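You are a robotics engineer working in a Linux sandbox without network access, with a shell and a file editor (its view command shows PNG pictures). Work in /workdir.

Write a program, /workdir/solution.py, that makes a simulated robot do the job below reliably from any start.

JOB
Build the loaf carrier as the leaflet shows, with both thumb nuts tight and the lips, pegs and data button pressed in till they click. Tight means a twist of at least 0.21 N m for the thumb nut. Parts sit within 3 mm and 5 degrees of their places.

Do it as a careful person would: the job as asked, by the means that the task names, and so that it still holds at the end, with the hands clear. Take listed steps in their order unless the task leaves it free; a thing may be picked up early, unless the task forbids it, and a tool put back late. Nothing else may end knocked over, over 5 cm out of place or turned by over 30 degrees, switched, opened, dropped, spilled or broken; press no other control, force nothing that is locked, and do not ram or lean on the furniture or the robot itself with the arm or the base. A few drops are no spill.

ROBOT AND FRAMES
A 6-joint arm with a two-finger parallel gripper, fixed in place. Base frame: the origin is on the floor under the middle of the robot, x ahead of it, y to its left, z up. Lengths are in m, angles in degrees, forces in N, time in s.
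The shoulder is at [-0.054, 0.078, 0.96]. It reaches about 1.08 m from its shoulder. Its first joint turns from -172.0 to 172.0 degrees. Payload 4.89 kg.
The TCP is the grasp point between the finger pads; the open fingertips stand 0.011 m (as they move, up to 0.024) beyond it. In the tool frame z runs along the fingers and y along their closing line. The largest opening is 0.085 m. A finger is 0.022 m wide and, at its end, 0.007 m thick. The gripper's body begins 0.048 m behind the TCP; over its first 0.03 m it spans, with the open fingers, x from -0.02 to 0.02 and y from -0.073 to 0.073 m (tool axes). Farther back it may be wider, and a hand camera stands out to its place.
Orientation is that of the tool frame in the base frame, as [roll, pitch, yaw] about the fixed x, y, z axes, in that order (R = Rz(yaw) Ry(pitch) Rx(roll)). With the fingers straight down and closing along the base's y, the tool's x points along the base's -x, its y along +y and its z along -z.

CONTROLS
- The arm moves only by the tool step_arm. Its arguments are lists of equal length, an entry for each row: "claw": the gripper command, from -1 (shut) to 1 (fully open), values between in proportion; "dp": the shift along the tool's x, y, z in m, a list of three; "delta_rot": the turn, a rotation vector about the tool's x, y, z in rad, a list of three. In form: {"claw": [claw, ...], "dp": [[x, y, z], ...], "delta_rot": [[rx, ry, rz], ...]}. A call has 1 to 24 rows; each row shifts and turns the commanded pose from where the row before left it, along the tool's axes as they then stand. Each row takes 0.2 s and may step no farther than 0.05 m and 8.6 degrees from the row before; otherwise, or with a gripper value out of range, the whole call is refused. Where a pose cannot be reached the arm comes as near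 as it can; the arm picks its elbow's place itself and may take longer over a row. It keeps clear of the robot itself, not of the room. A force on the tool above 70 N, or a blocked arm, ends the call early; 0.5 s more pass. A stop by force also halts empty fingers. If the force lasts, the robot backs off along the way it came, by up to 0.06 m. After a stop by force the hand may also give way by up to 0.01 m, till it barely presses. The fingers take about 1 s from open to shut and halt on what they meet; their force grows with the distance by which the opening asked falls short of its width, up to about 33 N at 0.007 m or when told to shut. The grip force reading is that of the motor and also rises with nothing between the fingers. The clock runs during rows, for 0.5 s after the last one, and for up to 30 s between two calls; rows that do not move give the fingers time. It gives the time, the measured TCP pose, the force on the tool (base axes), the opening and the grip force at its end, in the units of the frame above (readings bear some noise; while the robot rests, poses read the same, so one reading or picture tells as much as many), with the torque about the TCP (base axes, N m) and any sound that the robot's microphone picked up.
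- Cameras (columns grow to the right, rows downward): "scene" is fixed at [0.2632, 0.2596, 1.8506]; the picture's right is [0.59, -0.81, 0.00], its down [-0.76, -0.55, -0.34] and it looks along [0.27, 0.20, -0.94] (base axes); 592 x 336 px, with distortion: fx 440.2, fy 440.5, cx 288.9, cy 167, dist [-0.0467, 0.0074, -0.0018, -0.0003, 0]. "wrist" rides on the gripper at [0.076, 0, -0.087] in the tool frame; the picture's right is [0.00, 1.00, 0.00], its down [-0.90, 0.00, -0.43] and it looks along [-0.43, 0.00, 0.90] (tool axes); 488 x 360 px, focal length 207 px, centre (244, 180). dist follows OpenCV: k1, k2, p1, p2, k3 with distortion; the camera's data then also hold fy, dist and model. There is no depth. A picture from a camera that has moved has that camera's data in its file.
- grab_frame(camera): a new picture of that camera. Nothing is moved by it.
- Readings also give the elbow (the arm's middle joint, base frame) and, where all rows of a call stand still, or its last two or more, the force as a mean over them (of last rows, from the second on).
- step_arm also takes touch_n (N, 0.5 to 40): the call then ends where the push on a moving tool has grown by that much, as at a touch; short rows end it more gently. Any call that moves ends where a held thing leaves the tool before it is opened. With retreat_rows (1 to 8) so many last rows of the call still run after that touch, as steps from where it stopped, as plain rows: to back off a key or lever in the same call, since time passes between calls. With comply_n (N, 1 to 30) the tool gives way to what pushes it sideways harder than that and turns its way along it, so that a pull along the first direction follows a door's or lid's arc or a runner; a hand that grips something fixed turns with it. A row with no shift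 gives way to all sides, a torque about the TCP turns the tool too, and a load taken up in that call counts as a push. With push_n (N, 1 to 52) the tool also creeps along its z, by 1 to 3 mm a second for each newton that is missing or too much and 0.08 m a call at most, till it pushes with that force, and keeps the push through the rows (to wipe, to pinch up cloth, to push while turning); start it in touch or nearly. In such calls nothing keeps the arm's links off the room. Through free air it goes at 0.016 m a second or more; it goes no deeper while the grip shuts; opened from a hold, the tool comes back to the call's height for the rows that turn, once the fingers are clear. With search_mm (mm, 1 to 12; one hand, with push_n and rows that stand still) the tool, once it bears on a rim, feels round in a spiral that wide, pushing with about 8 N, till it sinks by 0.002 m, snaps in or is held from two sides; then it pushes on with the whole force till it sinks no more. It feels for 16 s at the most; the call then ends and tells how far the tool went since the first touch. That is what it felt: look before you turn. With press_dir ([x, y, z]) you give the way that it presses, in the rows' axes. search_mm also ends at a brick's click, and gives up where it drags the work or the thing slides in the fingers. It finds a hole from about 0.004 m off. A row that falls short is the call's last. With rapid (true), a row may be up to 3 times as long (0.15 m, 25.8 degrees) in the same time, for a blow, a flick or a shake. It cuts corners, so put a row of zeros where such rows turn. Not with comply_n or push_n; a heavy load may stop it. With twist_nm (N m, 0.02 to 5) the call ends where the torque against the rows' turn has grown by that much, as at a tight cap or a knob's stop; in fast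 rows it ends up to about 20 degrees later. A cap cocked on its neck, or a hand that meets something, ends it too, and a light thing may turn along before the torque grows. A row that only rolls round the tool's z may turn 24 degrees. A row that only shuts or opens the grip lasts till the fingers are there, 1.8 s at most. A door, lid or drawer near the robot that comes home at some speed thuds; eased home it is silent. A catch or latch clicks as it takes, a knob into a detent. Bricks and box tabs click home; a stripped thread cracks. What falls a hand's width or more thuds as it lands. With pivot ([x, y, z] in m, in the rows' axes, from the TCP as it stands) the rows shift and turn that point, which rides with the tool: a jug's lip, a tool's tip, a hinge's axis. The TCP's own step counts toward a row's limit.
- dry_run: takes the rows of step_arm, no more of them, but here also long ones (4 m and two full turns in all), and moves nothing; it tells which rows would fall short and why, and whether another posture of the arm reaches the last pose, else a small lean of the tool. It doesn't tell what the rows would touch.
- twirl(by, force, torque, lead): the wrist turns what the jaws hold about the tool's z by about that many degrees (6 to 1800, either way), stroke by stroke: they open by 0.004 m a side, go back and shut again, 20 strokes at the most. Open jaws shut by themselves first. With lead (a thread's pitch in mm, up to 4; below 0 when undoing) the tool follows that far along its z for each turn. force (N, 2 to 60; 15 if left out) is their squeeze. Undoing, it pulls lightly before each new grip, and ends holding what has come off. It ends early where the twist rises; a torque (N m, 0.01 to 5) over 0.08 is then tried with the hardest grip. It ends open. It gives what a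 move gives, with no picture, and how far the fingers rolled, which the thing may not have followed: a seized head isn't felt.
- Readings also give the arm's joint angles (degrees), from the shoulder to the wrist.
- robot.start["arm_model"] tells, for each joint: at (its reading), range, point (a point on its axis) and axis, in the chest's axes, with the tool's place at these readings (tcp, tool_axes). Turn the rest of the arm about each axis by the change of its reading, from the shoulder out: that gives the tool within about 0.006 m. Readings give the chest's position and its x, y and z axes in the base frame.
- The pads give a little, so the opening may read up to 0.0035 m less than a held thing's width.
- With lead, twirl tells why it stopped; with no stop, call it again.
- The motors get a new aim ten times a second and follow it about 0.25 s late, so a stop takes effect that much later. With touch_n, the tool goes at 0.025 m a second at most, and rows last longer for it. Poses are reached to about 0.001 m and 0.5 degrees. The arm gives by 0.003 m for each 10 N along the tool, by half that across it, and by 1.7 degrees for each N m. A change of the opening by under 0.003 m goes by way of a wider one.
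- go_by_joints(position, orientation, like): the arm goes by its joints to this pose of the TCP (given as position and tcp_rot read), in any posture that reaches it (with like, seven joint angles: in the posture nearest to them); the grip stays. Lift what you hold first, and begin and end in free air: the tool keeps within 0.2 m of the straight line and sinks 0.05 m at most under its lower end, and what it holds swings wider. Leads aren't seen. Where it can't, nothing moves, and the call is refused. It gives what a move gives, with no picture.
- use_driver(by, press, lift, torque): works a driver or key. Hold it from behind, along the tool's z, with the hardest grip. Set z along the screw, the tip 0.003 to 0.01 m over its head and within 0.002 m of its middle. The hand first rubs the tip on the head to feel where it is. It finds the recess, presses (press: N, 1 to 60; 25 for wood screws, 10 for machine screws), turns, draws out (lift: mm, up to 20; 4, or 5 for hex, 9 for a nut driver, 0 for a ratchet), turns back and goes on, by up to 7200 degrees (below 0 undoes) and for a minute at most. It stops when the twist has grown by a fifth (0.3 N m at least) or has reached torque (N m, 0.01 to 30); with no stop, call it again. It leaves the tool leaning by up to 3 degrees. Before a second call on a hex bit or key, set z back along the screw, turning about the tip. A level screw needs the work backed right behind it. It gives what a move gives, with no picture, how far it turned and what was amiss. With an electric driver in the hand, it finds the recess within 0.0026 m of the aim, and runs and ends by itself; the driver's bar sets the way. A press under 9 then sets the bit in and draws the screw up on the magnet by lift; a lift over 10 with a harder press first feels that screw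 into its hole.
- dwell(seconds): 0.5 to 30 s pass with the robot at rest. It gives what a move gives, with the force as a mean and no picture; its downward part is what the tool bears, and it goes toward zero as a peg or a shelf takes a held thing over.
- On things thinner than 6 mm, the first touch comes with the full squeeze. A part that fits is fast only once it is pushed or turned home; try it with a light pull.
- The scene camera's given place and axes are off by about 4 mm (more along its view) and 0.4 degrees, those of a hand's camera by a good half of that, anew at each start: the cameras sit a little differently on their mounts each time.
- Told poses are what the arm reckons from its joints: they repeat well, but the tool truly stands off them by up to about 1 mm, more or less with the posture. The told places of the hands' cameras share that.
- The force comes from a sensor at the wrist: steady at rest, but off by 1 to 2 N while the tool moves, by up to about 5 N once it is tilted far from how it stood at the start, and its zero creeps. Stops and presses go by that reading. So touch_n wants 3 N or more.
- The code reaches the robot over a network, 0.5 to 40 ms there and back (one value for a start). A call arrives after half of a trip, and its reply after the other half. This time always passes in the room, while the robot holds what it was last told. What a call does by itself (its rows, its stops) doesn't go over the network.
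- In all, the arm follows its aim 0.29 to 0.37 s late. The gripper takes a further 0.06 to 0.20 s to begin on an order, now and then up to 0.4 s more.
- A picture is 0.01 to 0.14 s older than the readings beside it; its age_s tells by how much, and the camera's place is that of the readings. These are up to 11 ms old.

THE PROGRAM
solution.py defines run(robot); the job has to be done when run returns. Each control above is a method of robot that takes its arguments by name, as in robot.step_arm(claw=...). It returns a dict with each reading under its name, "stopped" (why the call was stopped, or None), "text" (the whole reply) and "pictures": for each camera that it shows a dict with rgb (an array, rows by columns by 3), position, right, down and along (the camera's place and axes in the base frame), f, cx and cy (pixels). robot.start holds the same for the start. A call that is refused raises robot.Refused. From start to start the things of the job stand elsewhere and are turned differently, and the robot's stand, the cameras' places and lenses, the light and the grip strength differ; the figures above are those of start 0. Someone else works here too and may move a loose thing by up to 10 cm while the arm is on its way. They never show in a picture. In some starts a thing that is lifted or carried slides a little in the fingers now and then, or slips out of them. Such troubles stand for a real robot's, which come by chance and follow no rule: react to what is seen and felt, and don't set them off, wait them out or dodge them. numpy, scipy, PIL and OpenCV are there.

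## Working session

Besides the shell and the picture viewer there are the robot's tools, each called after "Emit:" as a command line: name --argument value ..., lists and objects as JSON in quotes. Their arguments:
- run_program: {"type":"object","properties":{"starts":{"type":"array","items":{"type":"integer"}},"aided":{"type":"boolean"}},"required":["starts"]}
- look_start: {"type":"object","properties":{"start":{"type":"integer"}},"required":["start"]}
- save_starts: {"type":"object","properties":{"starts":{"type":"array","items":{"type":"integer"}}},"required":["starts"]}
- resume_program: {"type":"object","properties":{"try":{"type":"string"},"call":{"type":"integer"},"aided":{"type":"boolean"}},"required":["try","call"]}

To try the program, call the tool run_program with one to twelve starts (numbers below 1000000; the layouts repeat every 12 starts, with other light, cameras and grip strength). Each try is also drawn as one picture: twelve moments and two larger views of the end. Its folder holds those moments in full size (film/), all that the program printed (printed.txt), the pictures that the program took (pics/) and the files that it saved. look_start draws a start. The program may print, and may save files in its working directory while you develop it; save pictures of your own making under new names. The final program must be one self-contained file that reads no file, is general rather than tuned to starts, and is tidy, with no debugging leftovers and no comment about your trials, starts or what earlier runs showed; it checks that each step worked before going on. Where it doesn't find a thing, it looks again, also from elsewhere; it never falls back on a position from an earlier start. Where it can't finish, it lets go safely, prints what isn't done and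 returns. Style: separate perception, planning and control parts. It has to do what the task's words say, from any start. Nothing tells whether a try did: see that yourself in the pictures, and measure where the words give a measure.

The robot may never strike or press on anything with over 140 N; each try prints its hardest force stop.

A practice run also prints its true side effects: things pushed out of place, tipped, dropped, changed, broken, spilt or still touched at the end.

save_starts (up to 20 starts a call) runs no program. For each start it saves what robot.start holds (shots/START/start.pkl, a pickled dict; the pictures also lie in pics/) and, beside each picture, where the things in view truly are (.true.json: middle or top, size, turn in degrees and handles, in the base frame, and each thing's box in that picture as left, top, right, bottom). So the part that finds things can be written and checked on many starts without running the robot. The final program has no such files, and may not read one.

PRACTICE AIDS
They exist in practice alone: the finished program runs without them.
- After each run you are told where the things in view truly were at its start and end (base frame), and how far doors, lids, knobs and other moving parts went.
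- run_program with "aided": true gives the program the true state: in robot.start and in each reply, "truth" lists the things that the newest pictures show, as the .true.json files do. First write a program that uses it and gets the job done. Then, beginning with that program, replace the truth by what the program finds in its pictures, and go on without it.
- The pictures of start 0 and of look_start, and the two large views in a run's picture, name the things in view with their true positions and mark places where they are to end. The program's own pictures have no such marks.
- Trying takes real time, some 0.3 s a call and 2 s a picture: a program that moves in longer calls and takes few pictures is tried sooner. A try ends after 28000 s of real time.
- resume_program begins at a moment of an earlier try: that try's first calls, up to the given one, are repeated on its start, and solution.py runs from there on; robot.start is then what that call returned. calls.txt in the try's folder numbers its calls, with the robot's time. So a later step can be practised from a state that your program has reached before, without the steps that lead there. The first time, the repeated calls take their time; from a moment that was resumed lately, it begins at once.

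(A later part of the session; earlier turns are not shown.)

```bash
cd /workdir; cat src/50_reach.py src/60_grasps.py src/70_arm.py
```

```text
# ======================================================================
# Planning, part 1: what the arm can reach and where it can pass
# ======================================================================

class Chain:
    """Closed-form kinematics of the arm, in the elbow-up posture that it starts in."""

    ELBOW_FOLD = 150.0      # folded further, or with the wrist nearer the column than ...
    COLUMN_ROOM = 0.13      # ... this, the arm meets itself

    def __init__(self, start):
        model = start['arm_model']
        real = [i for i, axis in enumerate(model['axis']) if any(axis)]
        points, axes = np.array(model['point'])[real], unit(np.array(model['axis'])[real])
        across = lambda d: np.linalg.norm(d - (d @ axes[1]) * axes[1])
        self.base = points[0] + start['chest position']
        self.upper, self.fore = across(points[2] - points[1]), across(points[3] - points[2])
        self.offset = (points[4] - points[0]) @ axes[1]
        self.wrist = (points[4] - points[5]) @ axes[4]
        self.hand = (model['tcp'] - points[4]) @ axes[5]
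        limits = np.array(model['range'])[real] + (4.0, -4.0)
        limits[2, 1], limits[4] = self.ELBOW_FOLD, (20.0, 160.0)
        self.limits = np.radians(limits)

    @staticmethod
    def _plane(q1):
        """The unit vectors along and across the arm's plane."""
        c, s = np.cos(q1), np.sin(q1)
        return np.stack([c, s, 0 * c], -1), np.stack([-s, c, 0 * c], -1)

    def joints(self, poses):
        """Joint angles for tool poses, and the reach to spare (negative: not reachable)."""
        poses = np.reshape(poses, (-1, 4, 4))
        dot = lambda a, b: (a * b).sum(axis=1)
        x, z = poses[:, :3, 0], poses[:, :3, 2]
        centre = poses[:, :3, 3] - self.hand * z - self.base
        radius = np.maximum(np.hypot(centre[:, 0], centre[:, 1]), self.offset)
        q1 = np.arctan2(centre[:, 1], centre[:, 0]) - np.arcsin(self.offset / radius)
        u, v = self._plane(q1)
        n = unit(np.cross(z, v))
        out, up = dot(centre - self.wrist * n, u), (centre - self.wrist * n)[:, 2]
        far = np.hypot(out, up)
        q3 = np.arccos(np.clip((far ** 2 - self.upper ** 2 - self.fore ** 2)
                               / (2 * self.upper * self.fore), -1, 1))
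        q2 = np.arctan2(out, up) - np.arctan2(self.fore * np.sin(q3),
                                              self.upper + self.fore * np.cos(q3))
        q4 = wrap(q2 + q3 - np.arctan2(dot(n, u), n[:, 2]), 2 * np.pi) + np.pi / 2
        q5 = np.arccos(np.clip(dot(z, v), -1, 1))
        q6 = np.arctan2(-dot(x, np.cross(z, n)), -dot(x, n))
        q = np.stack([q1, q2, q3, q4, q5, q6], 1)
        inside = (q > self.limits[:, 0]) & (q < self.limits[:, 1])
        inside[:, 2] = q3 < self.limits[2, 1]
        fine = inside.all(axis=1) & (out > self.COLUMN_ROOM)
        return q, np.where(fine, self.upper + self.fore - far, -1.0)

    def spare(self, poses):
        return self.joints(poses)[1]

    def _links(self, q):
        u, v = self._plane(q[:, 0])
        way = lambda a: np.sin(a)[:, None] * u + np.cos(a)[:, None] * Z
        pitch = q[:, 1] + q[:, 2] - q[:, 3] + np.pi / 2
        elbow = self.base + self.upper * way(q[:, 1])
        end = elbow + self.fore * way(q[:, 1] + q[:, 2])
        z = np.sin(q[:, 4:5]) * way(pitch + np.pi / 2) + np.cos(q[:, 4:5]) * v
        return elbow, end, v, way(pitch), z

    def poses(self, q):
        _, end, v, n, z = self._links(q)
        x = -np.cos(q[:, 5:]) * n - np.sin(q[:, 5:]) * np.cross(z, n)
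        T = np.tile(np.eye(4), (len(q), 1, 1))
        T[:, :3, :3] = np.stack([x, np.cross(z, x), z], 2)
        T[:, :3, 3] = end + self.offset * v + self.wrist * n + self.hand * z
        return T

    BALL = 0.052

    def balls(self, q):
        """Centres of balls that cover the forearm and the wrist."""
        elbow, end, v, n, z = self._links(q)
        centre = end + self.offset * v + self.wrist * n
        chain = [elbow + s * (end - elbow) for s in np.linspace(0.3, 1, 7)]
        chain += [end + s * v for s in (-0.02, 0.05, 0.1, 0.15)]
        chain += [centre + s * n for s in (-0.125, -0.05, 0.02)]
        chain += [centre + s * z for s in (-0.025, 0.03, 0.07)]
        return np.stack(chain, 1)


class Cloud:
    """Points on a moving body, in bundles so that the far ones are dismissed at once."""

    def __init__(self, points, cell=0.025):
        self.points = points
        self.label = np.unique(np.floor(points / cell), axis=0, return_inverse=True)[1].ravel()
        count = np.bincount(self.label)
        self.centres = np.stack([np.bincount(self.label, c) / count for c in points.T], 1)
        self.radii = np.zeros(len(count))
        np.maximum.at(self.radii, self.label,
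                      np.linalg.norm(points - self.centres[self.label], axis=1))
        self.middle = points.mean(axis=0)
        self.size = np.linalg.norm(points - self.middle, axis=1).max()

    def clearance(self, T, solids, enough):
        """The least distance to the solids with the body at T, capped at `enough`."""
        solids = solids.near(apply(T, self.middle), self.size + enough)
        close = solids.distances(apply(T, self.centres)) - self.radii < enough
        if not close.any():
            return enough
        points = apply(T, self.points[close.any(axis=0)[self.label]])
        return min(enough, solids.subset(close.any(axis=1)).distance(points).min())


@lru_cache(maxsize=64)
def _hand_cloud(opening):
    fingers = finger_solids(opening)
    slim = fingers.frames[:, 2, 3] > fingertip_z(opening) - 0.03
    return Cloud(np.vstack([fingers.subset(slim).skin(0.004), fingers.subset(~slim).skin(0.007),
                            PALM.skin(0.009), CAMERA_BODY.skin(0.007)]))


def hand_cloud(opening):
    return _hand_cloud(round(float(opening), 3))


@lru_cache(maxsize=None)
def part_cloud(kind):
    return Cloud(SHAPES[kind].skin)


BENCH = Shape().block((-1, -2, BENCH_Z - 0.5), (2, 2, BENCH_Z)).solids
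LEAST_SPARE = 0.004


class Space:
    """The free space for the hand, with a given opening and load, among some things."""

    def __init__(self, chain, things, opening, load=None):
        self.chain, self.hand, self.load = chain, hand_cloud(opening), load
        self.solids = Solids.join([BENCH] + [t.solids() for t in things if t is not load])

    def clearance(self, tool, enough, with_load=True):
        q, spare = self.chain.joints(tool)
        if spare[0] < 0:
            return -1.0
        arm = self.solids.distance(self.chain.balls(q)[0]).min() - self.chain.BALL
        least = min(arm, self.hand.clearance(tool, self.solids, enough))
        if self.load is not None and with_load:
            cloud = part_cloud(self.load.kind)
            least = min(least, cloud.clearance(tool @ self.load.grip, self.solids, enough))
        return least

    def passes(self, path, wanted):
        order = np.argsort(np.arange(len(path)) % 4, kind='stable')
        return all(self.clearance(path[i], wanted + 1e-4) >= wanted for i in order)

    @staticmethod
    def line(start, goal, step=0.008):
        distance, angle = gap(start, goal)
        count = int(max(distance / step, angle / 3, 1)) + 1
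        return [blend(start, goal, s) for s in np.linspace(0, 1, count + 1)[1:]]

    def arc(self, start, goal):
        """The way on which all joints turn evenly."""
        (a, b), _ = self.chain.joints([start, goal])
        count = int(max(np.abs(b - a) @ (0.8, 0.6, 0.5, 0.3, 0.3, 0.2) / 0.012,
                        np.degrees(np.abs(b - a).max()) / 3)) + 2
        return list(self.chain.poses(a + np.linspace(0, 1, count + 1)[1:-1, None] * (b - a))) + [goal]

    def raised(self, tool, level):
        """The pose lifted to a level, and drawn in or out as far as the arm's reach asks."""
        inward = unit((self.chain.base - tool[:3, 3]) * (1, 1, 0))
        for by in itertools.chain(np.arange(0, 0.3, 0.01), np.arange(0, -0.2, -0.02)):
            T = shifted(tool, (level - tool[2, 3]) * Z + by * inward)
            if self.chain.spare(T)[0] > min(0.012, self.chain.spare(tool)[0]) - 1e-6:
                return T
        return None

    def route(self, start, goal):
        """Poses from start to goal: up, across and down again. None if there is no way."""
        near_ends = [min(0.005, self.clearance(T, 0.006) - 0.001) for T in (start, goal)]
        distance, angle = gap(start, goal)
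        if distance < 0.07 and angle < 40 and self.passes(self.line(start, goal), min(near_ends)):
            return self.line(start, goal)
        for wanted, rise in itertools.product((0.03, 0.012), np.arange(0, 0.3, 0.035)):
            level = max(start[2, 3], goal[2, 3]) + rise
            a, b = self.raised(start, level), self.raised(goal, level)
            if a is None or b is None:
                continue
            up, across, down = self.line(start, a), self.arc(a, b), self.line(b, goal)
            if (self.passes([a] + across, wanted) and self.passes(up, near_ends[0])
                    and self.passes(down, near_ends[1])):
                return up + across + down
        return None


def facing(yaw, lean=0.0):
    """The tool's orientation with the fingers down and leaning toward `yaw`;
    the camera rides on the opposite side."""
    return turn(Z, yaw) @ turn(Y, -lean) @ np.diag([-1.0, 1.0, -1.0])


# ======================================================================
# Planning, part 2: how to hold a part and where to put it
# ======================================================================

ENTRY = {'lip': PIN_HEIGHT, 'divider': 0.011, 'end plate': TIE_TOP, 'rod': TIP_LENGTH,
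         'rail': TIE_TOP - RAIL_Z, 'nut': TIE_TOP - RAIL_TOP, 'peg': 0.007, 'button': 0.007}
BACK_OFF = 0.045        # the straight way along the fingers to and from a part
PULL_OUT = 0.018        # the straight lift that frees a part from its rack
HOVER = 0.02            # height of the last look over the entry

SIGHT_SLANT = 6.0       # degrees between the fingers and the middle of the camera's free view

Hold = namedtuple('Hold', 'cost tool width lean')
Pick = namedtuple('Pick', 'cost tool opening spin')


def _holds(anchors, closings, width, bites, lean_cost):
    """Tool poses in a part's frame. The pads close on an anchor and reach past it by a bite."""
    leans = [0] + [k * a for a in (7, 15, 25, 35, 45, 55, 70, 90, 120, 135, 150) for k in (1, -1)]
    holds = []
    for (anchor, cost), y, lean, bite in itertools.product(anchors, closings, leans + [180], bites):
        z = turn(y, lean) @ -Z
        tcp = np.array(anchor) - z * (fingertip_z(width) - bite)
        cost += lean_cost * abs(lean) + 300 * (bites[0] - bite)
        holds.append(Hold(cost, pose(tcp, np.stack([np.cross(y, z), y, z], 1)), width, abs(lean)))
    return holds


HOLDS = {kind: sorted(holds, key=lambda h: h.cost) for kind, holds in {
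    'lip': _holds([((0, y, 0.009), 100 * abs(y)) for y in (0, -0.015, 0.015, -0.03, 0.03)],
                  [X], 0.014, (0.006, 0.003, 0.0), 0.05),
    'divider': _holds([((0, 0, 0.056), 0), ((-0.024, 0, 0.05), 1), ((0.024, 0, 0.05), 1)],
                      [Y], 0.01, (0.012, 0.006), 0.02),
    'end plate': _holds([((0.009, 0, 0.096), 0), ((-0.004, 0, 0.098), 0.4), ((0.045, 0, 0.098), 1.5),
                         ((-0.046, 0, 0.056), 3), ((-0.053, 0, 0.063), 5)],
                        [Y, -Y], 0.016, (0.016, 0.011, 0.006), 0.015),
    'rod': _holds([((0, 0, 0.098), 0), ((0, 0, 0.07), 2)], [Y], 0.012, (0.014, 0.005, 0.0), 0.05),
    'rail': _holds([((0, y, 0.004), 100 * abs(y)) for y in (0, -0.02, 0.02)],
                   [X], 0.04, (0.008, 0.004, 0.002), 0.1),
    'nut': _holds([((0, 0, 0.013), 0)], [Y], 0.032, (0.006, 0.003, 0.0), 0.05),
    'peg': _holds([((0, 0, 0.0205), 0)], [Y], 0.02, (0.0175, 0.008, 0.004, 0.001), 0.05),
    'button': _holds([((0, 0, 0.009), 0)], [Y], 0.024, (0.006, 0.003, 0.0), 0.05),
}.items()}


def symmetries(kind):
    """The motions, in a part's frame, that leave it as it is."""
    spins = range(0, 360, 15) if kind in ROUND else (0,) if kind == 'end plate' else (0, 180)
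    return [pose(R=turn(Z, a)) for a in spins]


def tilt(T):
    return angle_between(T[:3, 2], Z)


def backed(tool, by=BACK_OFF):
    return shifted(tool, -by * tool[:3, 2])


def aligned(grip, hold):
    """A part's pose in the tool frame once the closing pads have squared and centred it."""
    anchor = apply(hold.tool, (0, 0, 0.015))
    R = rotation_between(grip[:3, :3] @ hold.tool[:3, 1], Y) @ grip[:3, :3]
    return pose(apply(grip, anchor) * (1, 0, 1) - R @ anchor, R)


class Planner:
    """Chooses grasps and places among the things as they are believed to stand."""

    def __init__(self, chain, things):
        self.chain, self.things = chain, things

    def space(self, opening, load=None, without=()):
        return Space(self.chain, [t for t in self.things if t not in without], opening, load)

    def vantage(self, target, distance, yaw, tilt):
        """A pose from which the camera sees a target, along a line that slants toward `yaw`."""
        space = self.space(FULL_OPENING)
        changes = sorted(itertools.product((0, 1, 2, 4), (0, 1, -1, 2, -2, 4, -4), (0, 1, -1, 2, 3)),
                         key=lambda c: np.abs(c).sum())
        for farther, swing, slant in changes:
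            R = facing(yaw + 20 * swing, tilt + 12 * slant - SIGHT_SLANT)
            sight = facing(yaw + 20 * swing, tilt + 12 * slant)[:, 2]
            tool = pose(target - (distance + 0.04 * farther) * sight - R @ CAMERA_AT, R)
            if self.chain.spare(tool)[0] > 0.012 and space.clearance(tool, 0.03) >= 0.03:
                return tool
        return None

    def _strain(self, tools):
        """A cost for poses near the end of the arm's reach; infinite beyond it."""
        spare = self.chain.spare(np.array(tools)).reshape(np.shape(tools)[:-2]).min(axis=-1)
        return np.where(spare > LEAST_SPARE, 150 * np.maximum(0.02 - spare, 0), np.inf)

    @staticmethod
    def _tightness(space, tool, way):
        """A cost for little room round the hand at a pose and on its way; infinite for none."""
        if space.clearance(tool, 0.001, False) < 0.001:
            return np.inf
        least = 0.008
        for T in [shifted(tool, 0.005 * Z)] + way:
            least = space.clearance(T, least, False)
            if least < 0.0012:
                return np.inf
        return 5 * (1 - least / 0.008) ** 2

    def pick(self, thing, hold, bound=np.inf, skews=(0,)):
        """The best way to come at a thing for a given hold, or None."""
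        options = [(turned(thing.T @ S @ hold.tool, Z, skew,
                           apply(thing.T @ S @ hold.tool, (0, 0, 0.015))), skew, S)
                   for S in symmetries(thing.kind) for skew in skews]
        options = [o for o in options if o[0][2, 2] < -0.3]
        if not options:
            return None
        costs = self._strain([[T, backed(T), shifted(T, PULL_OUT * Z)] for T, *_ in options])
        costs += [0.25 * abs(skew) + 0.3 * (1 + T[2, 2]) + 3 * abs(T[2, 1]) + self._awkwardness(T)
                  for T, skew, _ in options]
        best, own = None, thing.solids()
        spaces = [(margin, self.space(hold.width + 2 * margin, without=[thing]))
                  for margin in (0.016, 0.011, 0.008, 0.005, 0.003)
                  if hold.width + 2 * margin < FULL_OPENING]
        shut = self.space(hold.width, without=[thing])
        for i in np.argsort(costs):
            tool, skew, spin = options[i]
            if costs[i] >= bound:
                break
            if shut.clearance(tool, 0.001) < 0.001:
                continue
            way = [backed(tool, by) for by in (0.015, 0.03, BACK_OFF)]
            for margin, space in spaces:
                if margin > 0.008 and not skew:
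                    continue
                room = min(space.hand.clearance(T, own, 0.008) for T in (tool, way[0]))
                cost = costs[i] + 3 * (1 - room / 0.008) ** 2 if room > 0.002 else np.inf
                if cost < bound:
                    cost += self._tightness(space, tool, way)
                if cost < bound and shut.clearance(shifted(tool, PULL_OUT * Z), 0.001) >= 0.001:
                    bound, best = cost, Pick(cost, tool, hold.width + 2 * margin, spin)
        return best

    def _awkwardness(self, tool):
        """A small cost that keeps the last joint near the middle of its range."""
        return 0.1 * abs(self.chain.joints(tool)[0][0, 5])

    def place(self, thing, grip, width, goals, entry, bound=np.inf):
        """The best of some goal poses for a thing held with a grip: (cost, goal), or None."""
        options = [goal @ S for goal in goals for S in symmetries(thing.kind)]
        options = [(G, G @ inverse(grip)) for G in options]
        options = [(G, T) for G, T in options if T[2, 2] < -0.3]
        if not options:
            return None
        costs = self._strain([[T, backed(T), shifted(T, (entry + HOVER) * Z)] for _, T in options])
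        costs += [self._awkwardness(T) for _, T in options]
        space, best = self.space(width + 2 * RELEASE, without=[thing]), None
        shut = self.space(width, without=[thing])
        for i in np.argsort(costs):
            goal, tool = options[i]
            if costs[i] >= bound:
                break
            if shut.clearance(tool, 0.001) < 0.001:
                continue
            way = [backed(tool, by) for by in (0.02, BACK_OFF)]
            way += [shifted(tool, h * Z) for h in np.arange(entry + HOVER, 0.01, -0.03)]
            cost = costs[i] + self._tightness(space, tool, way)
            if cost < bound:
                bound, best = cost, (cost, goal)
        return best

    def transfer(self, thing, goals, entry, max_lean=180, skews=(0,)):
        """The best pick from which a thing can go to one of the goals: (pick, hold), or None."""
        best, bound = None, np.inf
        for hold in HOLDS[thing.kind]:
            if hold.cost >= bound - 0.3:
                break
            if hold.lean <= max_lean:
                pick = self.pick(thing, hold, bound - hold.cost, skews)
                place = pick and self.place(thing, inverse(hold.tool), hold.width, goals, entry,
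                                            bound - hold.cost - pick.cost)
                if place:
                    best, bound = (pick, hold), hold.cost + pick.cost + place[0]
        return best


RELEASE = 0.004         # how far each finger opens to let go


# ======================================================================
# Control, part 1: the arm
# ======================================================================

class Trouble(Exception):
    """A step has not gone as planned."""


class Arm:
    """Turns poses into rows, and keeps track of the pose that the arm has been told."""

    def __init__(self, robot):
        self.robot = robot
        self.heard = []
        self._read(robot.start)
        self.aim = self.tool
        self.claw = -1.0 if self.squeeze > 8 else self._claw(self.opening)

    @staticmethod
    def _claw(opening):
        return float(np.clip(2 * opening / FULL_OPENING - 1, -1, 1))

    def _read(self, reply):
        R = Rotation.from_euler('xyz', reply['tcp_rot'], degrees=True).as_matrix()
        self.tool = pose(reply['position'], R)
        self.force = np.array(reply.get('mean force', reply['force']), float)
        self.torque = np.array(reply['torque'], float)
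        self.opening, self.squeeze = reply['width'], reply['grip_force']
        self.text = reply['text']
        self.stop = reply['stopped'] or ('out of reach' if 'out of reach' in self.text else None)
        self.reply = reply
        return self.stop

    def _rows(self, poses):
        shifts, turns, last = [], [], self.aim
        for T in poses:
            step = difference(last, T)
            shifts.append(step[:3].tolist())
            turns.append(step[3:].tolist())
            last = T
        return {'claw': [self.claw] * len(poses), 'dp': shifts, 'delta_rot': turns}

    def _thinned(self, path, stride):
        """As few poses of a dense path as the rows allow, with a gentle start and end."""
        rows, last = [], self.aim
        for i, T in enumerate(path):
            to_go = gap(T, path[-1])[0]
            limit = min(stride, 0.012 * (len(rows) + 1), 0.012 + 0.5 * to_go)
            ahead = gap(last, path[i + 1]) if i + 1 < len(path) else (np.inf, np.inf)
            if ahead[0] > limit or ahead[1] > 8.4:
                rows.append(T)
                last = T
        return rows

    def run(self, poses, **options):
        """Runs one row per pose. Returns why the arm stopped early, or None."""
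        for i in range(0, len(poses), 24):
            chunk = poses[i:i + 24]
            if self._read(self.robot.step_arm(**self._rows(chunk), **options)):
                self.aim = self.tool
                return self.stop
            self.aim = chunk[-1]
        if 'push_n' in options or 'comply_n' in options:
            self.aim = self.tool
        return None

    def follow(self, path, stride=0.045, rest=2, **options):
        rows = self._thinned(path, stride)
        return self.run(rows + rows[-1:] * rest, **options)

    def straight(self, goal, step=0.01, rest=0, **options):
        distance, angle = gap(self.aim, goal)
        count = int(max(distance / step, angle / 6)) + 1
        rows = [blend(self.aim, goal, s) for s in np.linspace(0, 1, count + 1)[1:]]
        return self.run(rows + rows[-1:] * rest, **options)

    def still(self, rows=2, **options):
        return self.run([self.aim] * rows, **options)

    def settle(self, goal, within=0.0003, degrees=0.2, tries=4):
        """Corrects the aim till the measured pose is at the goal; the joints stick a little."""
        for _ in range(tries):
            distance, angle = gap(self.tool, goal)
            if distance < within and angle < degrees:
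                break
            self.straight(nudged(self.aim, 0.8 * difference(self.tool, goal)), rest=2)

    def set_opening(self, opening):
        self.claw = self._claw(opening)
        self.still(1)

    def shut(self):
        self.claw = -1.0
        self.still(1)
```

```bash
cd /workdir; cat lab.py e4.py e5.py e6.py dv.py t8.py oracle.txt small.py
```

```text
import pickle, os
np.set_printoptions(suppress=True,linewidth=200)
def show(t):
    T=t.T if t.grip is None else t.grip
    return '%s %s %s sup %.2f n %d'%(t.kind,(T[:3,3]*1000).round(1),Rotation.from_matrix(T[:3,:3]).as_euler('xyz',True).round(2),t.support,getattr(t,'seen',0))
def mshow(m): d=difference(np.eye(4),m.error); return 'mount %s %s'%((d[:3]*1000).round(2),np.degrees(d[3:]).round(3))
RAIL={0:(0.455,0.425),1:(0.555,0.375),2:(0.455,0.425),3:(0.505,0.375),4:(0.555,0.375),5:(0.455,0.425),6:(0.555,0.425),7:(0.455,0.375),8:(0.455,0.475),9:(0.405,0.125),10:(0.405,0.425),11:(0.405,0.425)}
FLOOR={0:(.656,.44,1),1:(.752,.403,1),2:(.65,.425,0),3:(.714,.358,1),4:(.75,.375,0),5:(.654,.462,-1),6:(.75,.406,1),7:(.65,.375,0),8:(.634,.498,2),9:(.581,.12,0),10:(.628,.431,4),11:(.636,.37,0)}
def oracle(s):
    s%=12
    rx,ry=RAIL[s];fx,fy,fa=FLOOR[s];o=np.array([rx,ry,0])
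    W=[Thing('floor',pose((fx,fy,0.756),turn(Z,fa))),Thing('rail',pose(o+(0,0,0.752)))]
    W+=[Thing('divider',pose(o+(0.035,y,0.756))) for y in (0.305,0.385)]+[Thing('end plate',pose(o+(0.205,y,0.744))) for y in (0.305,0.385)]
    W+=[Thing('rod',pose(o+(x,y,0.756))) for x in (0.16,0.22) for y in (-0.287,-0.345,-0.403)]
    W+=[Thing('plate rack',pose(o+(0.131,0.345,0.756))),Thing('rod rack',pose(o+(0.115,-0.345,0.756))),Thing('rest',pose(o+(0,0,0.752)))]
    W+=[Thing('lip',pose((x,y,0.74),turn(Z,a-90))) for x,y,a in LIPS[s]]
    W+=[Thing(k,pose((x,y,z))) for (x,y),(k,z) in zip(SMALL[s],[('nut',.74),('nut',.74),('peg',.747),('peg',.747),('button',.747)])]
    W+=[Thing('leaflet',pose(o+(0.33,0.03,0.74)))]
    return W
class Lab:
    def __init__(s,robot,start):
        s.r=robot; s.a=Arm(robot); s.m=Mount(); s.W=oracle(start); s.V=[]; s.load=None
        s.c=Chain(pickle.loads(START)); s.floor=s.W[0]
        st=pickle.loads(START); p=st['wrist']
        s.cit=inverse(pose(st['position'],Rotation.from_euler('xyz',st['tcp_rot'],degrees=True).as_matrix()))@pose(p['position'],Rotation.from_matrix(np.stack([p[k] for k in ('right','down','along')],1)).as_matrix())
    def of(s,k): return [t for t in s.W if t.kind==k]
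    def say(s,tag):
        r=s.a.reply
        extra=[l for l in r['text'].split('\n') if not l.startswith(('t:','position','tcp_rot','force:','torque','width','grip_f','joint','elbow','chest','mean f'))]
        print('%-10s t%.1f'%(tag,r['t']),(s.a.tool[:3,3]*1000).round(1),r['tcp_rot'],'F',s.a.force.round(1),'T',r['torque'],'w%.1f g%.1f'%(r['width']*1000,r['grip_force']),*extra)
    def go(s,T):
        path=Space(s.c,s.W,s.a.opening,s.load).route(s.a.aim,T)
        assert path,'no route'
        if s.a.follow(path): s.say('STOP'); raise Trouble
    def look(s):
        p=s.r.grab_frame(camera='wrist')['pictures']['wrist']
        v=View(p,None,s.a.opening,s.m); v.tool=v.told@inverse(s.cit); s.V.append(v); return v
    def view(s,target,dist,yaw=0,tilt=0):
        R=facing(yaw,tilt-25.5); C=R@s.cit[:3,:3]
        T=pose(np.array(target)-C[:,2]*dist+0.12*dist*C[:,1]-R@s.cit[:3,3],R)
        if Space(s.c,s.W,s.a.opening,s.load).clearance(T,0.02)<0.012: print('skip view',target,yaw,tilt); return
        s.go(T); return s.look()
    def save(s,name):
        pickle.dump(([(t.kind,t.T,t.grip,t.state) for t in s.W],s.m.error,s.a.aim,s.a.claw),open(name,'wb'))
    def restore(s,name):
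        W,s.m.error,s.a.aim,s.a.claw=pickle.loads(STATES[name])
        for t,(k,T,g,st) in zip(s.W,W):
            t.T,t.grip,t.state=T,g,st
            if g is not None: s.load=t
        s.a.aim=s.a.tool
    def calibrate(s):
        F=s.floor.p+(-0.03,0,0)
        for dy,dist,yaw,tilt in [(-0.3,0.3,0,10),(-0.12,0.22,-90,25),(-0.1,0.2,0,0),(0,0.22,0,50),(0.1,0.2,0,25),(0.1,0.22,90,25),(0.3,0.3,60,30),(0,0.3,150,15),(0,0.3,-120,15),(0,0.35,0,0)]:
            s.view(F+(0,dy,0),dist,yaw,tilt)
        pr={t:on_bench(t,rise=0.002,tilt=0.2) for t in s.W if t.kind in('floor','rail','end plate','lip')}
        fit(pr,s.V,s.W,mount=s.m,radii=(5,3,2,2,1.5,1.5)); print(mshow(s.m))
        pr={t:on_bench(t,rise=0.001) for t in s.W if t.kind in('divider','rod','nut','peg','button')}
        fit(pr,s.V,s.W,radii=(6,4,3,2,1.5,1.5))
        for t in s.W: print(show(t))
    def refit(s,t,n=1,rise=0.0003):
        fit({t:on_bench(t,rise=rise,tilt=0.05)},s.V[-n:],s.W); print('refit',show(t))
    def inhand(s,t):
        print('was  ',show(t)); ax=t.grip[:3,:3].T
        fit({t:freedom((0.001,0.0005,0.0005),(0.3,2,0.3),axes=ax,pivot=apply(inverse(t.grip),(0,0,0.015)))},s.V[-1:],[w for w in s.W if w is t]); print('hand ',show(t))
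    def pick(s,t,H,width,lift=0.05,spin=0,margin=0.016):
        s.a.set_opening(min(0.085,width+margin))
        G=lambda:t.T@pose(R=turn(Z,spin))@H
        s.go(G()@pose((0,0,-0.05))); s.look(); s.refit(t)
        s.a.straight(G()@pose((0,0,-0.015)),rest=2); s.a.settle(G()@pose((0,0,-0.015))); s.say('above')
        s.a.straight(nudged(s.a.aim,np.r_[0,0,0.015,0,0,0]),0.005,rest=2); s.a.settle(G()); s.say('at'); s.a.shut(); s.say('shut'); s.a.still(3); s.say('shut')
        t.grip=inverse(s.a.tool)@t.T; s.load=t
        s.a.straight(shifted(s.a.aim,(0,0,lift)),0.006,rest=3); s.say('lifted'); s.look(); s.inhand(t)
    def release(s,T,margin=0.012,back=0.05):
        t=s.load; s.a.set_opening(min(0.085,s.a.opening+margin)); s.say('opened'); t.grip=None; t.T=T; s.load=None
        s.a.straight(s.a.aim@pose((0,0,-back)),rest=3); s.look()
        fit({t:freedom(0.003,3)},s.V[-1:],s.W); print('after',show(t),'| off',(difference(T,t.T)[:3]*1000).round(1),np.degrees(difference(T,t.T)[3:]).round(1))
def hold(anchor,closing,approach,width,bite):
    z,y=unit(approach),unit(closing)
    return pose(np.array(anchor)-z*(fingertip_z(width)-bite),np.stack([np.cross(y,z),y,z],1))
def sync(a):
    if gap(a.aim,a.tool)[0]>0.002 or gap(a.aim,a.tool)[1]>0.7: print('resync',gap(a.aim,a.tool)); a.aim=a.tool
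def over(s,t,G,h,look=0.025):
    a=s.a; sync(a)
    s.go(shifted(G()@inverse(t.grip),(0,0,h+look))); s.look(); s.inhand(t); s.refit(s.floor,rise=0.001)
    T=shifted(G()@inverse(t.grip),(0,0,h)); a.straight(T,rest=2); a.settle(T,0.0004,0.2,2); s.look(); s.say('over'); print('err',(T[:3,3]-a.tool[:3,3]).round(4),gap(T,a.tool)[1])
    return T[2,3]-h
def descend(s,seat,steps,limit=12,**k):
    a=s.a
    for d in steps:
        a.straight(shifted(a.aim,(0,0,-d)),0.004,rest=3,**k); s.say('dn %.1f'%((a.tool[2,3]-seat)*1000))
        if a.force[2]>limit or a.stop: break
def leaned(lean): return turn(Y,-lean)@-Z
def track(s,t):
    o=grid((0.004,0.0008),(0.004,0.0008),(0,1),(0,1),(0,1),(0 if t.kind in ROUND else 2,0.5))
    sc=sweep(t,s.V[-1:],s.W,motions(o,t.middle),((o/(0.003,0.003,1,1,1,2))**2).sum(1)*0.3)
    fit({t:on_bench(t,0.002,0.01 if t.kind in ROUND else 1,0.0003,0.05)},s.V[-1:],s.W,radii=(1.5,1.2)); print('track %.2f'%sc,show(t))
def inhand(s,t,views):
    o=grid((0.003,0.0005),(0,1),(0.001,0.0005),(0,1),(0 if t.kind in('nut','button') else 3,0.4),(0,1))
    sc=sweep(t,views,[],motions(o,np.array((0,0,0.015))),((o/(0.002,1,0.001,1,1.5,1))**2).sum(1)*0.3)
    fit({t:freedom((0.001,0.0003,0.0005),(0.3,1,0.3),axes=t.grip[:3,:3].T,pivot=apply(inverse(t.grip),(0,0,0.015)))},views,radii=(1.5,1.2)); print('hand %.2f'%sc,show(t))
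def fetch(s,t,place):
    a=s.a; P=Planner(s.c,s.W); G=lambda:s.floor.T@pose(place); sync(a)
    pick,hold=P.transfer(t,[G()],ENTRY[t.kind],0 if t.kind=='nut' else 40)
    path=P.space(max(pick.opening,a.opening)).route(a.aim,backed(pick.tool)); a.claw=a._claw(pick.opening); a.follow(path)
    t.T=t.T@pick.spin; T0=t.T; s.look(); track(s,t); tool=t.T@inverse(T0)@pick.tool
    a.straight(nudged(a.aim,difference(a.tool,tool)),0.012,touch_n=8); s.say('at'); print('err',(tool[:3,3]-a.tool[:3,3]).round(4)); a.shut(); s.say('shut')
    t.grip=aligned(inverse(a.tool)@t.T,hold); s.load=t; print('was',show(t))
    a.straight(shifted(a.aim,PULL_OUT*Z),0.006,rest=2); v1=s.look(); inhand(s,t,[v1])
    S=inverse(G())@P.place(t,t.grip,hold.width,[G()],ENTRY[t.kind])[1]
    s.go(shifted(G()@S@inverse(t.grip),(ENTRY[t.kind]+HOVER)*Z)); v2=s.look(); inhand(s,t,[v1,v2])
    ref=s.of('rail')[0] if t.kind in('nut','peg','button') else s.floor
    track(s,ref)
    goal=G()@S if ref is s.floor else pose(apply(ref.T,(0,place[1],0.008)),(G()@S)[:3,:3])
    seat=goal@inverse(t.grip)
    T=shifted(seat,(ENTRY[t.kind]+0.004)*Z); a.straight(T,rest=1); a.settle(T,0.0006,0.3,1); s.say('over'); print('err',(T[:3,3]-a.tool[:3,3]).round(4)); s.look()
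    return goal,seat
def probe(s,seat,n=7,to=-0.004):
    a=s.a; a.straight(shifted(a.aim,(seat[2,3]+to-a.aim[2,3])*Z),0.002,touch_n=n); left=a.tool[2,3]-seat[2,3]; s.say('probe %.1f'%(left*1000)); return left
def letgo(s,goal):
    a=s.a;t=s.load; a.set_opening(a.opening+2*RELEASE); s.say('opened'); a.aim=a.tool; t.grip=None;t.T=goal;s.load=None
    a.straight(backed(a.aim),0.015,rest=2); s.look(); track(s,t)
def run(robot):
    s=Lab(robot,7); a=s.a; s.restore('ends.pkl'); s.of('leaflet')[0].T=pose((0.84,0.36,0.74))
    for i,(t,place) in []:
        t.T=pose(t.p); goal,seat=fetch(s,t,place)
        if i==1:
            a.straight(shifted(a.aim,(0.003,0,0))); probe(s,seat); a.still(3,push_n=10,search_mm=5); s.say('search %.1f'%((a.tool[2,3]-seat[2,3])*1000))
        if i==2: a.straight(shifted(a.aim,(0,0.0015,0)))
        if i==3: a.straight(shifted(a.aim,(0.002,0,0)))
        for d in [(0,0),(-2,0),(2,0),(0,-2),(0,2),(-4,0)]:
            if d!=(0,0):
                a.straight(shifted(a.aim,0.003*Z)); a.straight(pose(c+np.r_[d,0]*0.001+0.003*Z,a.aim[:3,:3]))
            left=probe(s,seat)
            if d==(0,0): c=a.tool[:3,3].copy()
            if left<0.003: break
        letgo(s,goal)
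    s.save('rods.pkl')
    t=s.of('rail')[0]; goal,seat=fetch(s,t,PLACES['rail'][0])
    for n in (7,12,12,20):
        if probe(s,seat,n)<0.002: break
    letgo(s,goal); s.save('rail.pkl')
    t=s.of('button')[0]; goal,seat=fetch(s,t,PLACES['button'][0])
    for n in (5,10,20,30):
        probe(s,seat,n)
        if 'heard' in a.text: break
    letgo(s,goal)
    t=s.of('peg')[0]; goal,seat=fetch(s,t,PLACES['peg'][0])
    for n in (5,10,20,30):
        probe(s,seat,n)
        if 'heard' in a.text: break
    letgo(s,goal); s.save('pegs.pkl')
    t=s.of('nut')[0]; goal,seat=fetch(s,t,PLACES['nut'][1]); probe(s,seat,4); s.save('nut.pkl'); s.look()
    for by in (90,360,1800,1800,1800):
        a._read(robot.twirl(by=by,lead=1.25,torque=0.3)); a.aim=a.tool; s.say('twirl %.1f'%((a.tool[2,3]-seat[2,3])*1000)); s.look()
        if a.tool[2,3]-seat[2,3]<0.001: break
def track(s,t):
    o=grid((0.004,0.0008),(0.004,0.0008),(0,1),(0,1),(0,1),(0 if t.kind in ROUND else 2,0.5))
    sc=sweep(t,s.V[-1:],s.W,motions(o,t.middle),((o/(0.003,0.003,1,1,1,2))**2).sum(1)*0.3)
    fit({t:on_bench(t,0.002,0.01 if t.kind in ROUND else 1,0.0003,0.05)},s.V[-1:],s.W,radii=(1.5,1.2)); print('track %.2f'%sc,show(t))
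def inhand(s,t,views):
    o=grid((0.003,0.0005),(0,1),(0.001,0.0005),(0,1),(0 if t.kind in('nut','button') else 3,0.4),(0,1))
    sc=sweep(t,views,[],motions(o,np.array((0,0,0.015))),((o/(0.002,1,0.001,1,1.5,1))**2).sum(1)*0.3)
    fit({t:freedom((0.001,0.0003,0.0005),(0.3,1,0.3),axes=t.grip[:3,:3].T,pivot=apply(inverse(t.grip),(0,0,0.015)))},views,radii=(1.5,1.2)); print('hand %.2f'%sc,show(t))
def fetch(s,t,place):
    a=s.a; P=Planner(s.c,s.W); G=lambda:s.floor.T@pose(place); sync(a)
    pick,hold=P.transfer(t,[G()],ENTRY[t.kind],0 if t.kind=='nut' else 40)
    path=P.space(max(pick.opening,a.opening)).route(a.aim,backed(pick.tool)); a.claw=a._claw(pick.opening); a.follow(path)
    t.T=t.T@pick.spin; T0=t.T; s.look(); track(s,t); tool=t.T@inverse(T0)@pick.tool
    a.straight(nudged(a.aim,difference(a.tool,tool)),0.012,touch_n=8); s.say('at'); print('err',(tool[:3,3]-a.tool[:3,3]).round(4)); a.shut(); s.say('shut')
    t.grip=aligned(inverse(a.tool)@t.T,hold); s.load=t; print('was',show(t))
    a.straight(shifted(a.aim,PULL_OUT*Z),0.006,rest=2); v1=s.look(); inhand(s,t,[v1])
    S=inverse(G())@P.place(t,t.grip,hold.width,[G()],ENTRY[t.kind])[1]
    s.go(shifted(G()@S@inverse(t.grip),(ENTRY[t.kind]+HOVER)*Z)); v2=s.look(); inhand(s,t,[v1,v2])
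    ref=s.floor
    track(s,ref)
    goal=G()@S if ref is s.floor else pose(apply(ref.T,(0,place[1],0.008)),(G()@S)[:3,:3])
    seat=goal@inverse(t.grip)
    T=shifted(seat,(ENTRY[t.kind]+0.004)*Z); a.straight(T,rest=1); a.settle(T,0.0006,0.3,1); s.say('over'); print('err',(T[:3,3]-a.tool[:3,3]).round(4)); s.look()
    return goal,seat
def probe(s,seat,n=7,to=-0.004):
    a=s.a; a.straight(shifted(a.aim,(seat[2,3]+to-a.aim[2,3])*Z),0.002,touch_n=n); left=a.tool[2,3]-seat[2,3]; s.say('probe %.1f'%(left*1000)); return left
def letgo(s,goal):
    a=s.a;t=s.load; a.set_opening(a.opening+2*RELEASE); s.say('opened'); a.aim=a.tool; t.grip=None;t.T=goal;s.load=None
    a.straight(backed(a.aim),0.015,rest=2); s.look(); track(s,t)
def run(robot):
    s=Lab(robot,10); a=s.a; s.restore('cal.pkl')
    t=s.of('nut')[0]; goal,seat=fetch(s,t,PLACES['nut'][1])
    q6=np.degrees(s.c.joints(a.aim)[0][0,5]); print('q6',q6)
    axis=goal[:3,3]
    a.run([turned(a.aim,Z,k,axis) for k in np.linspace(0,150-q6,16)[1:]]) if 0 else None
    probe(s,seat,4); s.save('nut.pkl'); s.look()
    for i in range(2):
        a.run([a.aim@pose(R=turn(Z,15*k)) for k in range(1,7)],push_n=5); s.say('roll %.1f'%((a.tool[2,3]-seat[2,3])*1000))
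    z=a.aim; a.straight(shifted(a.aim,0.003*Z),0.001,touch_n=6); s.say('pull %.1f'%((a.tool[2,3]-seat[2,3])*1000))
    if not a.stop: probe(s,seat,4)
    for by in (360,1800,1800,1800):
        a._read(robot.twirl(by=by,lead=1.25,torque=0.3)); a.aim=a.tool; s.say('twirl %.1f'%((a.tool[2,3]-seat[2,3])*1000)); s.look()
        if a.stop: break
    a.set_opening(0.05); a.aim=a.tool; t.grip=None; t.T=goal; s.load=None; a.straight(backed(a.aim),rest=2); s.look()
    T=pose(apply(s.floor.T,(0.066+0.015,0.03,0.01)),facing(4)); a.claw=-1; s.go(shifted(T,0.05*Z)); s.look(); a.straight(shifted(T,0.002*Z),touch_n=6); s.say('down')
    for i in range(3):
        a.straight(shifted(a.aim,-0.012*s.floor.T[:3,0]),0.004); s.say('push')
    a.straight(shifted(a.aim,0.008*s.floor.T[:3,0]),0.004); a.straight(shifted(a.aim,0.05*Z)); s.say('up')
def run(robot):
    a=Arm(robot); e=Eyes(robot,a.tool); c=Chain(robot.start); W=[]; P=Planner(c,W)
    def view(*k):
        T=P.vantage(*k)
        path=T is not None and P.space(0.085).route(a.aim,T)
        if not path: print('no view',k); return []
        if a.follow(path): print('STOP',a.text)
        return [e.look()]
    a.straight(shifted(a.aim,(1.15-a.aim[2,3])*Z),0.03)
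    az=[-22,3,28,53]
    if heading(a.aim[:3,3])>15: az=az[::-1]
    V=[]
    for z in az: V+=view(turn(Z,z)@(0.74,0,BENCH_Z),0.52,z+90,0)
    pal=Palette(V); F=Finder(pal,V,W); bench=F.overview((0.1,-1.1),(1.3,1.2),0.004).bench()
    for k in ('floor','rail','rod rack','plate rack','leaflet'):
        t=F.fixture(k,F.overview((0.1,-1.1),(1.3,1.2),0.004),bench); print(k,t and t.p.round(4),t and round(heading(t.T[:3,0]),1))
        W.append(t); W+=[Thing(p,t.T@pose(sl)) for p,sl in SLOTS.get(k,())]
    fl=W[0]; yaw=heading(fl.T[:3,0])
    tour=[(-0.08,-0.5,0.3,-90,0),(-0.16,-0.4,0.3,0,0),(0.1,-0.36,0.32,0,5),(-0.03,-0.17,0.25,-90,0),(-0.16,-0.13,0.25,0,0),(-0.06,-0.08,0.22,170,0),
          (-0.06,0.08,0.22,150,15),(-0.03,0.17,0.25,90,10),(-0.01,0,0.22,0,40),(0.1,0.1,0.3,0,15),(-0.16,0.14,0.25,0,0),(-0.13,0.42,0.32,30,15)]
    if az[0]<0: tour=tour[::-1]
    for x,y,d,w,t in tour: view(apply(fl.T,(x,y,0)),d,yaw+w,t)
from core import *
np.set_printoptions(suppress=True,linewidth=200)
import core, json, glob
from dev import load_cam, sheet
CIT=pose((0.0756,0,-0.0866),np.stack([(0,1,0),unit((-0.9029,0,-0.4299)),unit((-0.4299,0,0.9029))],1))
def load_views(pat,mount,opening=0.0853):
    out=[]
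    for f in (sorted(glob.glob(pat)) if isinstance(pat,str) else pat):
        v=View(load_cam(f),None,opening,mount); v.tool=v.told@inverse(CIT); v.name=f; out.append(v)
    return out
def overlay(view,things,others=(),scale=3,box=None,gam=0.8,hand=False):
    im=cv2.resize(view.rgb[:,:,::-1],None,fx=scale,fy=scale,interpolation=cv2.INTER_CUBIC); im=(255*(im/255.)**gam).astype(np.uint8)
    allp=[]
    for t in things:
        e=Edges(t,view,list(others)+list(things))
        if not len(e): continue
        e.match(1.5); px=view.project(apply(t.pose_in(view),e.local))[0]; allp.append(px)
        for p,ok,w in zip(px,e.found&(np.abs(e.offset)<0.9),e.weight):
            cv2.circle(im,tuple(np.round(((p+0.5)*scale-0.5)*8).astype(int)),8,((0,255,0) if w>0.5 else (255,255,0)) if ok else (255,0,255),-1,cv2.LINE_AA,3)
    if hand:
        m=cv2.resize(view.hand_mask().astype(np.uint8),None,fx=scale,fy=scale,interpolation=cv2.INTER_NEAREST); cv2.drawContours(im,cv2.findContours(m,cv2.RETR_LIST,cv2.CHAIN_APPROX_SIMPLE)[0],-1,(0,255,255),1)
    if box=='auto':
        if not allp: return im[:20,:20]
        p=np.vstack(allp); box=(max(0,int(p[:,0].min())-12),max(0,int(p[:,1].min())-12),int(p[:,0].max())+12,int(p[:,1].max())+12)
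    if box: im=im[box[1]*scale:box[3]*scale,box[0]*scale:box[2]*scale]
    return im
def pack(ims,W=1900,out='v/a.png'):
    rows=[];cur=[];w=0
    for im in list(ims)+[None]:
        if cur and (im is None or w+im.shape[1]>W):
            h=max(i.shape[0] for i in cur); r=np.zeros((h+4,W,3),np.uint8);x=0
            for i in cur: r[:i.shape[0],x:x+i.shape[1]]=i[:,:W];x+=i.shape[1]+4
            rows.append(r);cur=[];w=0
        if im is not None: cur.append(im);w+=im.shape[1]+4
    cv2.imwrite(out,np.vstack(rows))
def show(t):
    T=t.T if t.grip is None else t.grip
    return '%s %s %s sup %.2f n %d'%(t.kind,(T[:3,3]*1000).round(1),Rotation.from_matrix(T[:3,:3]).as_euler('xyz',True).round(2),t.support,getattr(t,'seen',0))
def mshow(m): d=difference(np.eye(4),m.error); return 'mount %s %s'%((d[:3]*1000).round(2),np.degrees(d[3:]).round(3))
RAIL={0:(0.455,0.425),1:(0.555,0.375),2:(0.455,0.425),3:(0.505,0.375),4:(0.555,0.375),5:(0.455,0.425),6:(0.555,0.425),7:(0.455,0.375),8:(0.455,0.475),9:(0.405,0.125),10:(0.405,0.425),11:(0.405,0.425)}
FLOOR={0:(.656,.44,1),1:(.752,.403,1),2:(.65,.425,0),3:(.714,.358,1),4:(.75,.375,0),5:(.654,.462,-1),6:(.75,.406,1),7:(.65,.375,0),8:(.634,.498,2),9:(.581,.12,0),10:(.628,.431,4),11:(.636,.37,0)}
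def true_world(s):
    rx,ry=RAIL[s%12];fx,fy,fa=FLOOR[s%12];o=np.array([rx,ry,0])
    W=[Thing('floor',pose((fx,fy,0.756),turn(Z,fa))),Thing('rail',pose(o+(0,0,0.752)))]
    W+=[Thing('divider',pose(o+(0.035,y,0.756))) for y in (0.305,0.385)]+[Thing('end plate',pose(o+(0.205,y,0.744))) for y in (0.305,0.385)]
    W+=[Thing('rod',pose(o+(x,y,0.756))) for x in (0.16,0.22) for y in (-0.287,-0.345,-0.403)]
    W+=[Thing('plate rack',pose(o+(0.131,0.345,0.756))),Thing('rod rack',pose(o+(0.115,-0.345,0.756))),Thing('rest',pose(o+(0,0,0.752)))]
    return W
from dv import *
import time,sys
PAL=np.array([(0,0,0),(40,120,40),(255,255,255),(130,130,130),(70,50,70),(0,0,255),(0,230,230),(255,80,0),(0,120,200)],np.uint8)
ims=[]
for s in map(int,sys.argv[1:]):
    t0=time.time()
    m=Mount(); V=load_views(f'runs/005_start{s}/pics/*_wrist.png',m)[:4]; P=Palette(V); W=[]
    F=Finder(P,V,W); o=F.overview((0.1,-1.1),(1.3,1.2),0.004); bench=o.bench(); print(s,np.round(cv2.minAreaRect(bench)[0],3),np.round(cv2.minAreaRect(bench)[1],3),'%.1f'%(time.time()-t0))
    ims.append(PAL[o.votes[1:].argmax(0)+1][::-1,::-1]*(o.seen>0)[::-1,::-1,None].astype(np.uint8))
    T={t.kind:t for t in true_world(s)}
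    for k in ('floor','rail','rod rack','plate rack','leaflet'):
        if k=='leaflet': o=F.overview((0.1,-1.1),(1.3,1.2),0.004)
        t=F.fixture(k,o,bench)
        if t is None: print('   NONE',k); continue
        W.append(t); print('  ',show(t),((t.p-T[k].p)*1000).round(1) if k in T else '','%.1f'%(time.time()-t0))
    ims.append(overlay(V[2],W,scale=1))
pack(ims,W=2200)
LIPS={0: [(0.399, 0.695, -87.0), (0.486, 0.655, 2.0), (0.52, 0.299, 74.0)], 1: [(0.622, 0.502, -87.0), (0.883, 0.589, -84.0), (0.85, 0.217, 82.0)], 2: [(0.497, 0.901, -53.0), (0.612, 0.652, -177.0), (0.67, 0.183, 159.0)], 3: [(0.582, 0.521, -112.0), (0.814, 0.224, -91.0), (0.579, -0.127, -38.0)], 4: [(0.628, 0.617, 169.0), (0.617, 0.415, -66.0), (0.926, 0.126, -1.0)], 5: [(0.522, 0.603, -83.0), (0.546, 0.329, -84.0), (0.838, 0.094, -50.0)], 6: [(0.836, 0.648, 176.0), (0.852, 0.441, 95.0), (0.617, 0.55, -81.0)], 7: [(0.532, 0.447, 74.0), (0.406, 0.475, 85.0), (0.529, -0.128, 176.0)], 8: [(0.514, 0.541, -98.0), (0.398, 0.597, -74.0), (0.519, 0.366, -69.0)], 9: [(0.655, 0.358, -172.0), (0.462, 0.259, -74.0), (0.356, 0.229, 88.0)], 10: [(0.358, 0.613, 85.0), (0.482, 0.406, -132.0), (0.365, 0.139, -72.0)], 11: [(0.502, 0.565, 94.0), (0.464, 0.477, -93.0), (0.531, 0.272, -98.0)]}
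SMALL={0: [[0.731, 0.133], [0.423, 0.411], [0.611, 0.189], [0.633, -0.083], [0.769, 0.257]], 1: [[0.865, 0.033], [0.703, -0.107], [0.829, 0.069], [0.617, -0.107], [0.831, 0.107]], 2: [[0.623, -0.025], [0.401, 0.271], [0.403, 0.143], [0.419, 0.077], [0.555, 0.275]], 3: [[0.543, 0.041], [0.447, 0.049], [0.835, 0.107], [0.811, -0.041], [0.611, 0.229]], 4: [[0.821, -0.067], [0.515, 0.205], [0.489, 0.097], [0.491, 0.013], [0.537, -0.109]], 5: [[0.509, 0.073], [0.501, -0.071], [0.609, 0.187], [0.423, 0.071], [0.817, 0.005]], 6: [[0.519, 0.143], [0.551, -0.019], [0.851, 0.107], [0.895, 0.003], [0.659, -0.053]], 7: [[0.715, 0.059], [0.655, 0.133], [0.505, 0.203], [0.713, -0.129], [0.769, 0.343]], 8: [[0.523, 0.335], [0.449, 0.009], [0.739, 0.339], [0.533, 0.267], [0.393, 0.153]], 9: [[0.699, -0.119], [0.625, -0.123], [0.489, -0.369], [0.367, -0.287], [0.393, -0.127]], 10: [[0.459, 0.267], [0.359, 0.293], [0.551, 0.173], [0.629, -0.073], [0.463, 0.211]], 11: [[0.533, 0.379], [0.523, 0.233], [0.689, 0.099], [0.469, -0.089], [0.385, -0.043]]}
from dev import *
import glob
RAIL={0:(0.455,0.425),1:(0.555,0.375),2:(0.455,0.425),3:(0.505,0.375),4:(0.555,0.375),5:(0.455,0.425),6:(0.555,0.425),7:(0.455,0.375),8:(0.455,0.475),9:(0.405,0.125),10:(0.405,0.425),11:(0.405,0.425)}
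PX={0:[(456,97),(317,251),(428,157),(564,146),(394,78)],1:[(1121,80),(1191,161),(1103,98),(1191,204),(1084,97)],2:[(1815,151),(1667,262),(1731,261),(1764,253),(1665,185)],
3:[(477,526),(473,574),(444,380),(518,392),(383,492)],4:[(1171,412),(1035,565),(1089,578),(1131,577),(1192,554)],5:[(1766,518),(1838,522),(1709,468),(1767,561),(1800,364)],
6:[(451,873),(532,857),(469,707),(521,685),(549,803)],7:[(1108,725),(1071,755),(1036,830),(1202,726),(966,698)],8:[(1660,821),(1823,858),(1658,713),(1694,816),(1751,886)],
9:[(432,1018),(434,1055),(557,1123),(516,1184),(436,1171)],10:[(1029,1138),(1016,1188),(1076,1092),(1199,1053),(1057,1136)],11:[(1613,1101),(1686,1106),(1753,1023),(1847,1133),(1824,1175)]}
POS={s:[(RAIL[s][0]+0.47-(v-310*(s//3))*0.002,RAIL[s][1]+0.62-(u-640*(s%3))*0.002,0.755) for u,v in PX[s]] for s in PX}
if __name__=='__main__':
  rows=[]
  for s in range(12):
    cams=[load_cam(f) for f in sorted(glob.glob(f'runs/005_start{s}/pics/*_wrist.png'))[1:]]
    row=[]
    print(s,np.round(POS[s],3)[:,:2].tolist())
    for p in POS[s]:
        c2=[]
        for c in cams:
            u,v=proj(c,p)[0]; d=np.array(p)-c['position']; z=d@c['along']
            if z>0 and 20<u<468 and 20<v<(200 if abs(u-244)>45 else 270): c2.append((z,np.degrees(np.arccos(-d[2]/np.linalg.norm(d))),u,v,c))
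        a=min(c2,key=lambda t:t[1]); b=max([t for t in c2 if t[0]<0.40],key=lambda t:t[1])
        for z,_,u,v,c in (a,b):
            k=160/(0.075*206.6/z); M=np.array([[-k,0,80+k*u],[0,-k,80+k*v]])
            row.append(cv2.warpAffine(c['rgb'][:,:,::-1],M,(160,160),flags=cv2.INTER_CUBIC))
    r=np.hstack(row); r=(255*(r/255.)**0.75).astype(np.uint8); cv2.putText(r,str(s),(3,20),0,0.7,(0,255,255),2); rows.append(r)
  cv2.imwrite('v/a.png',np.vstack(rows))
```

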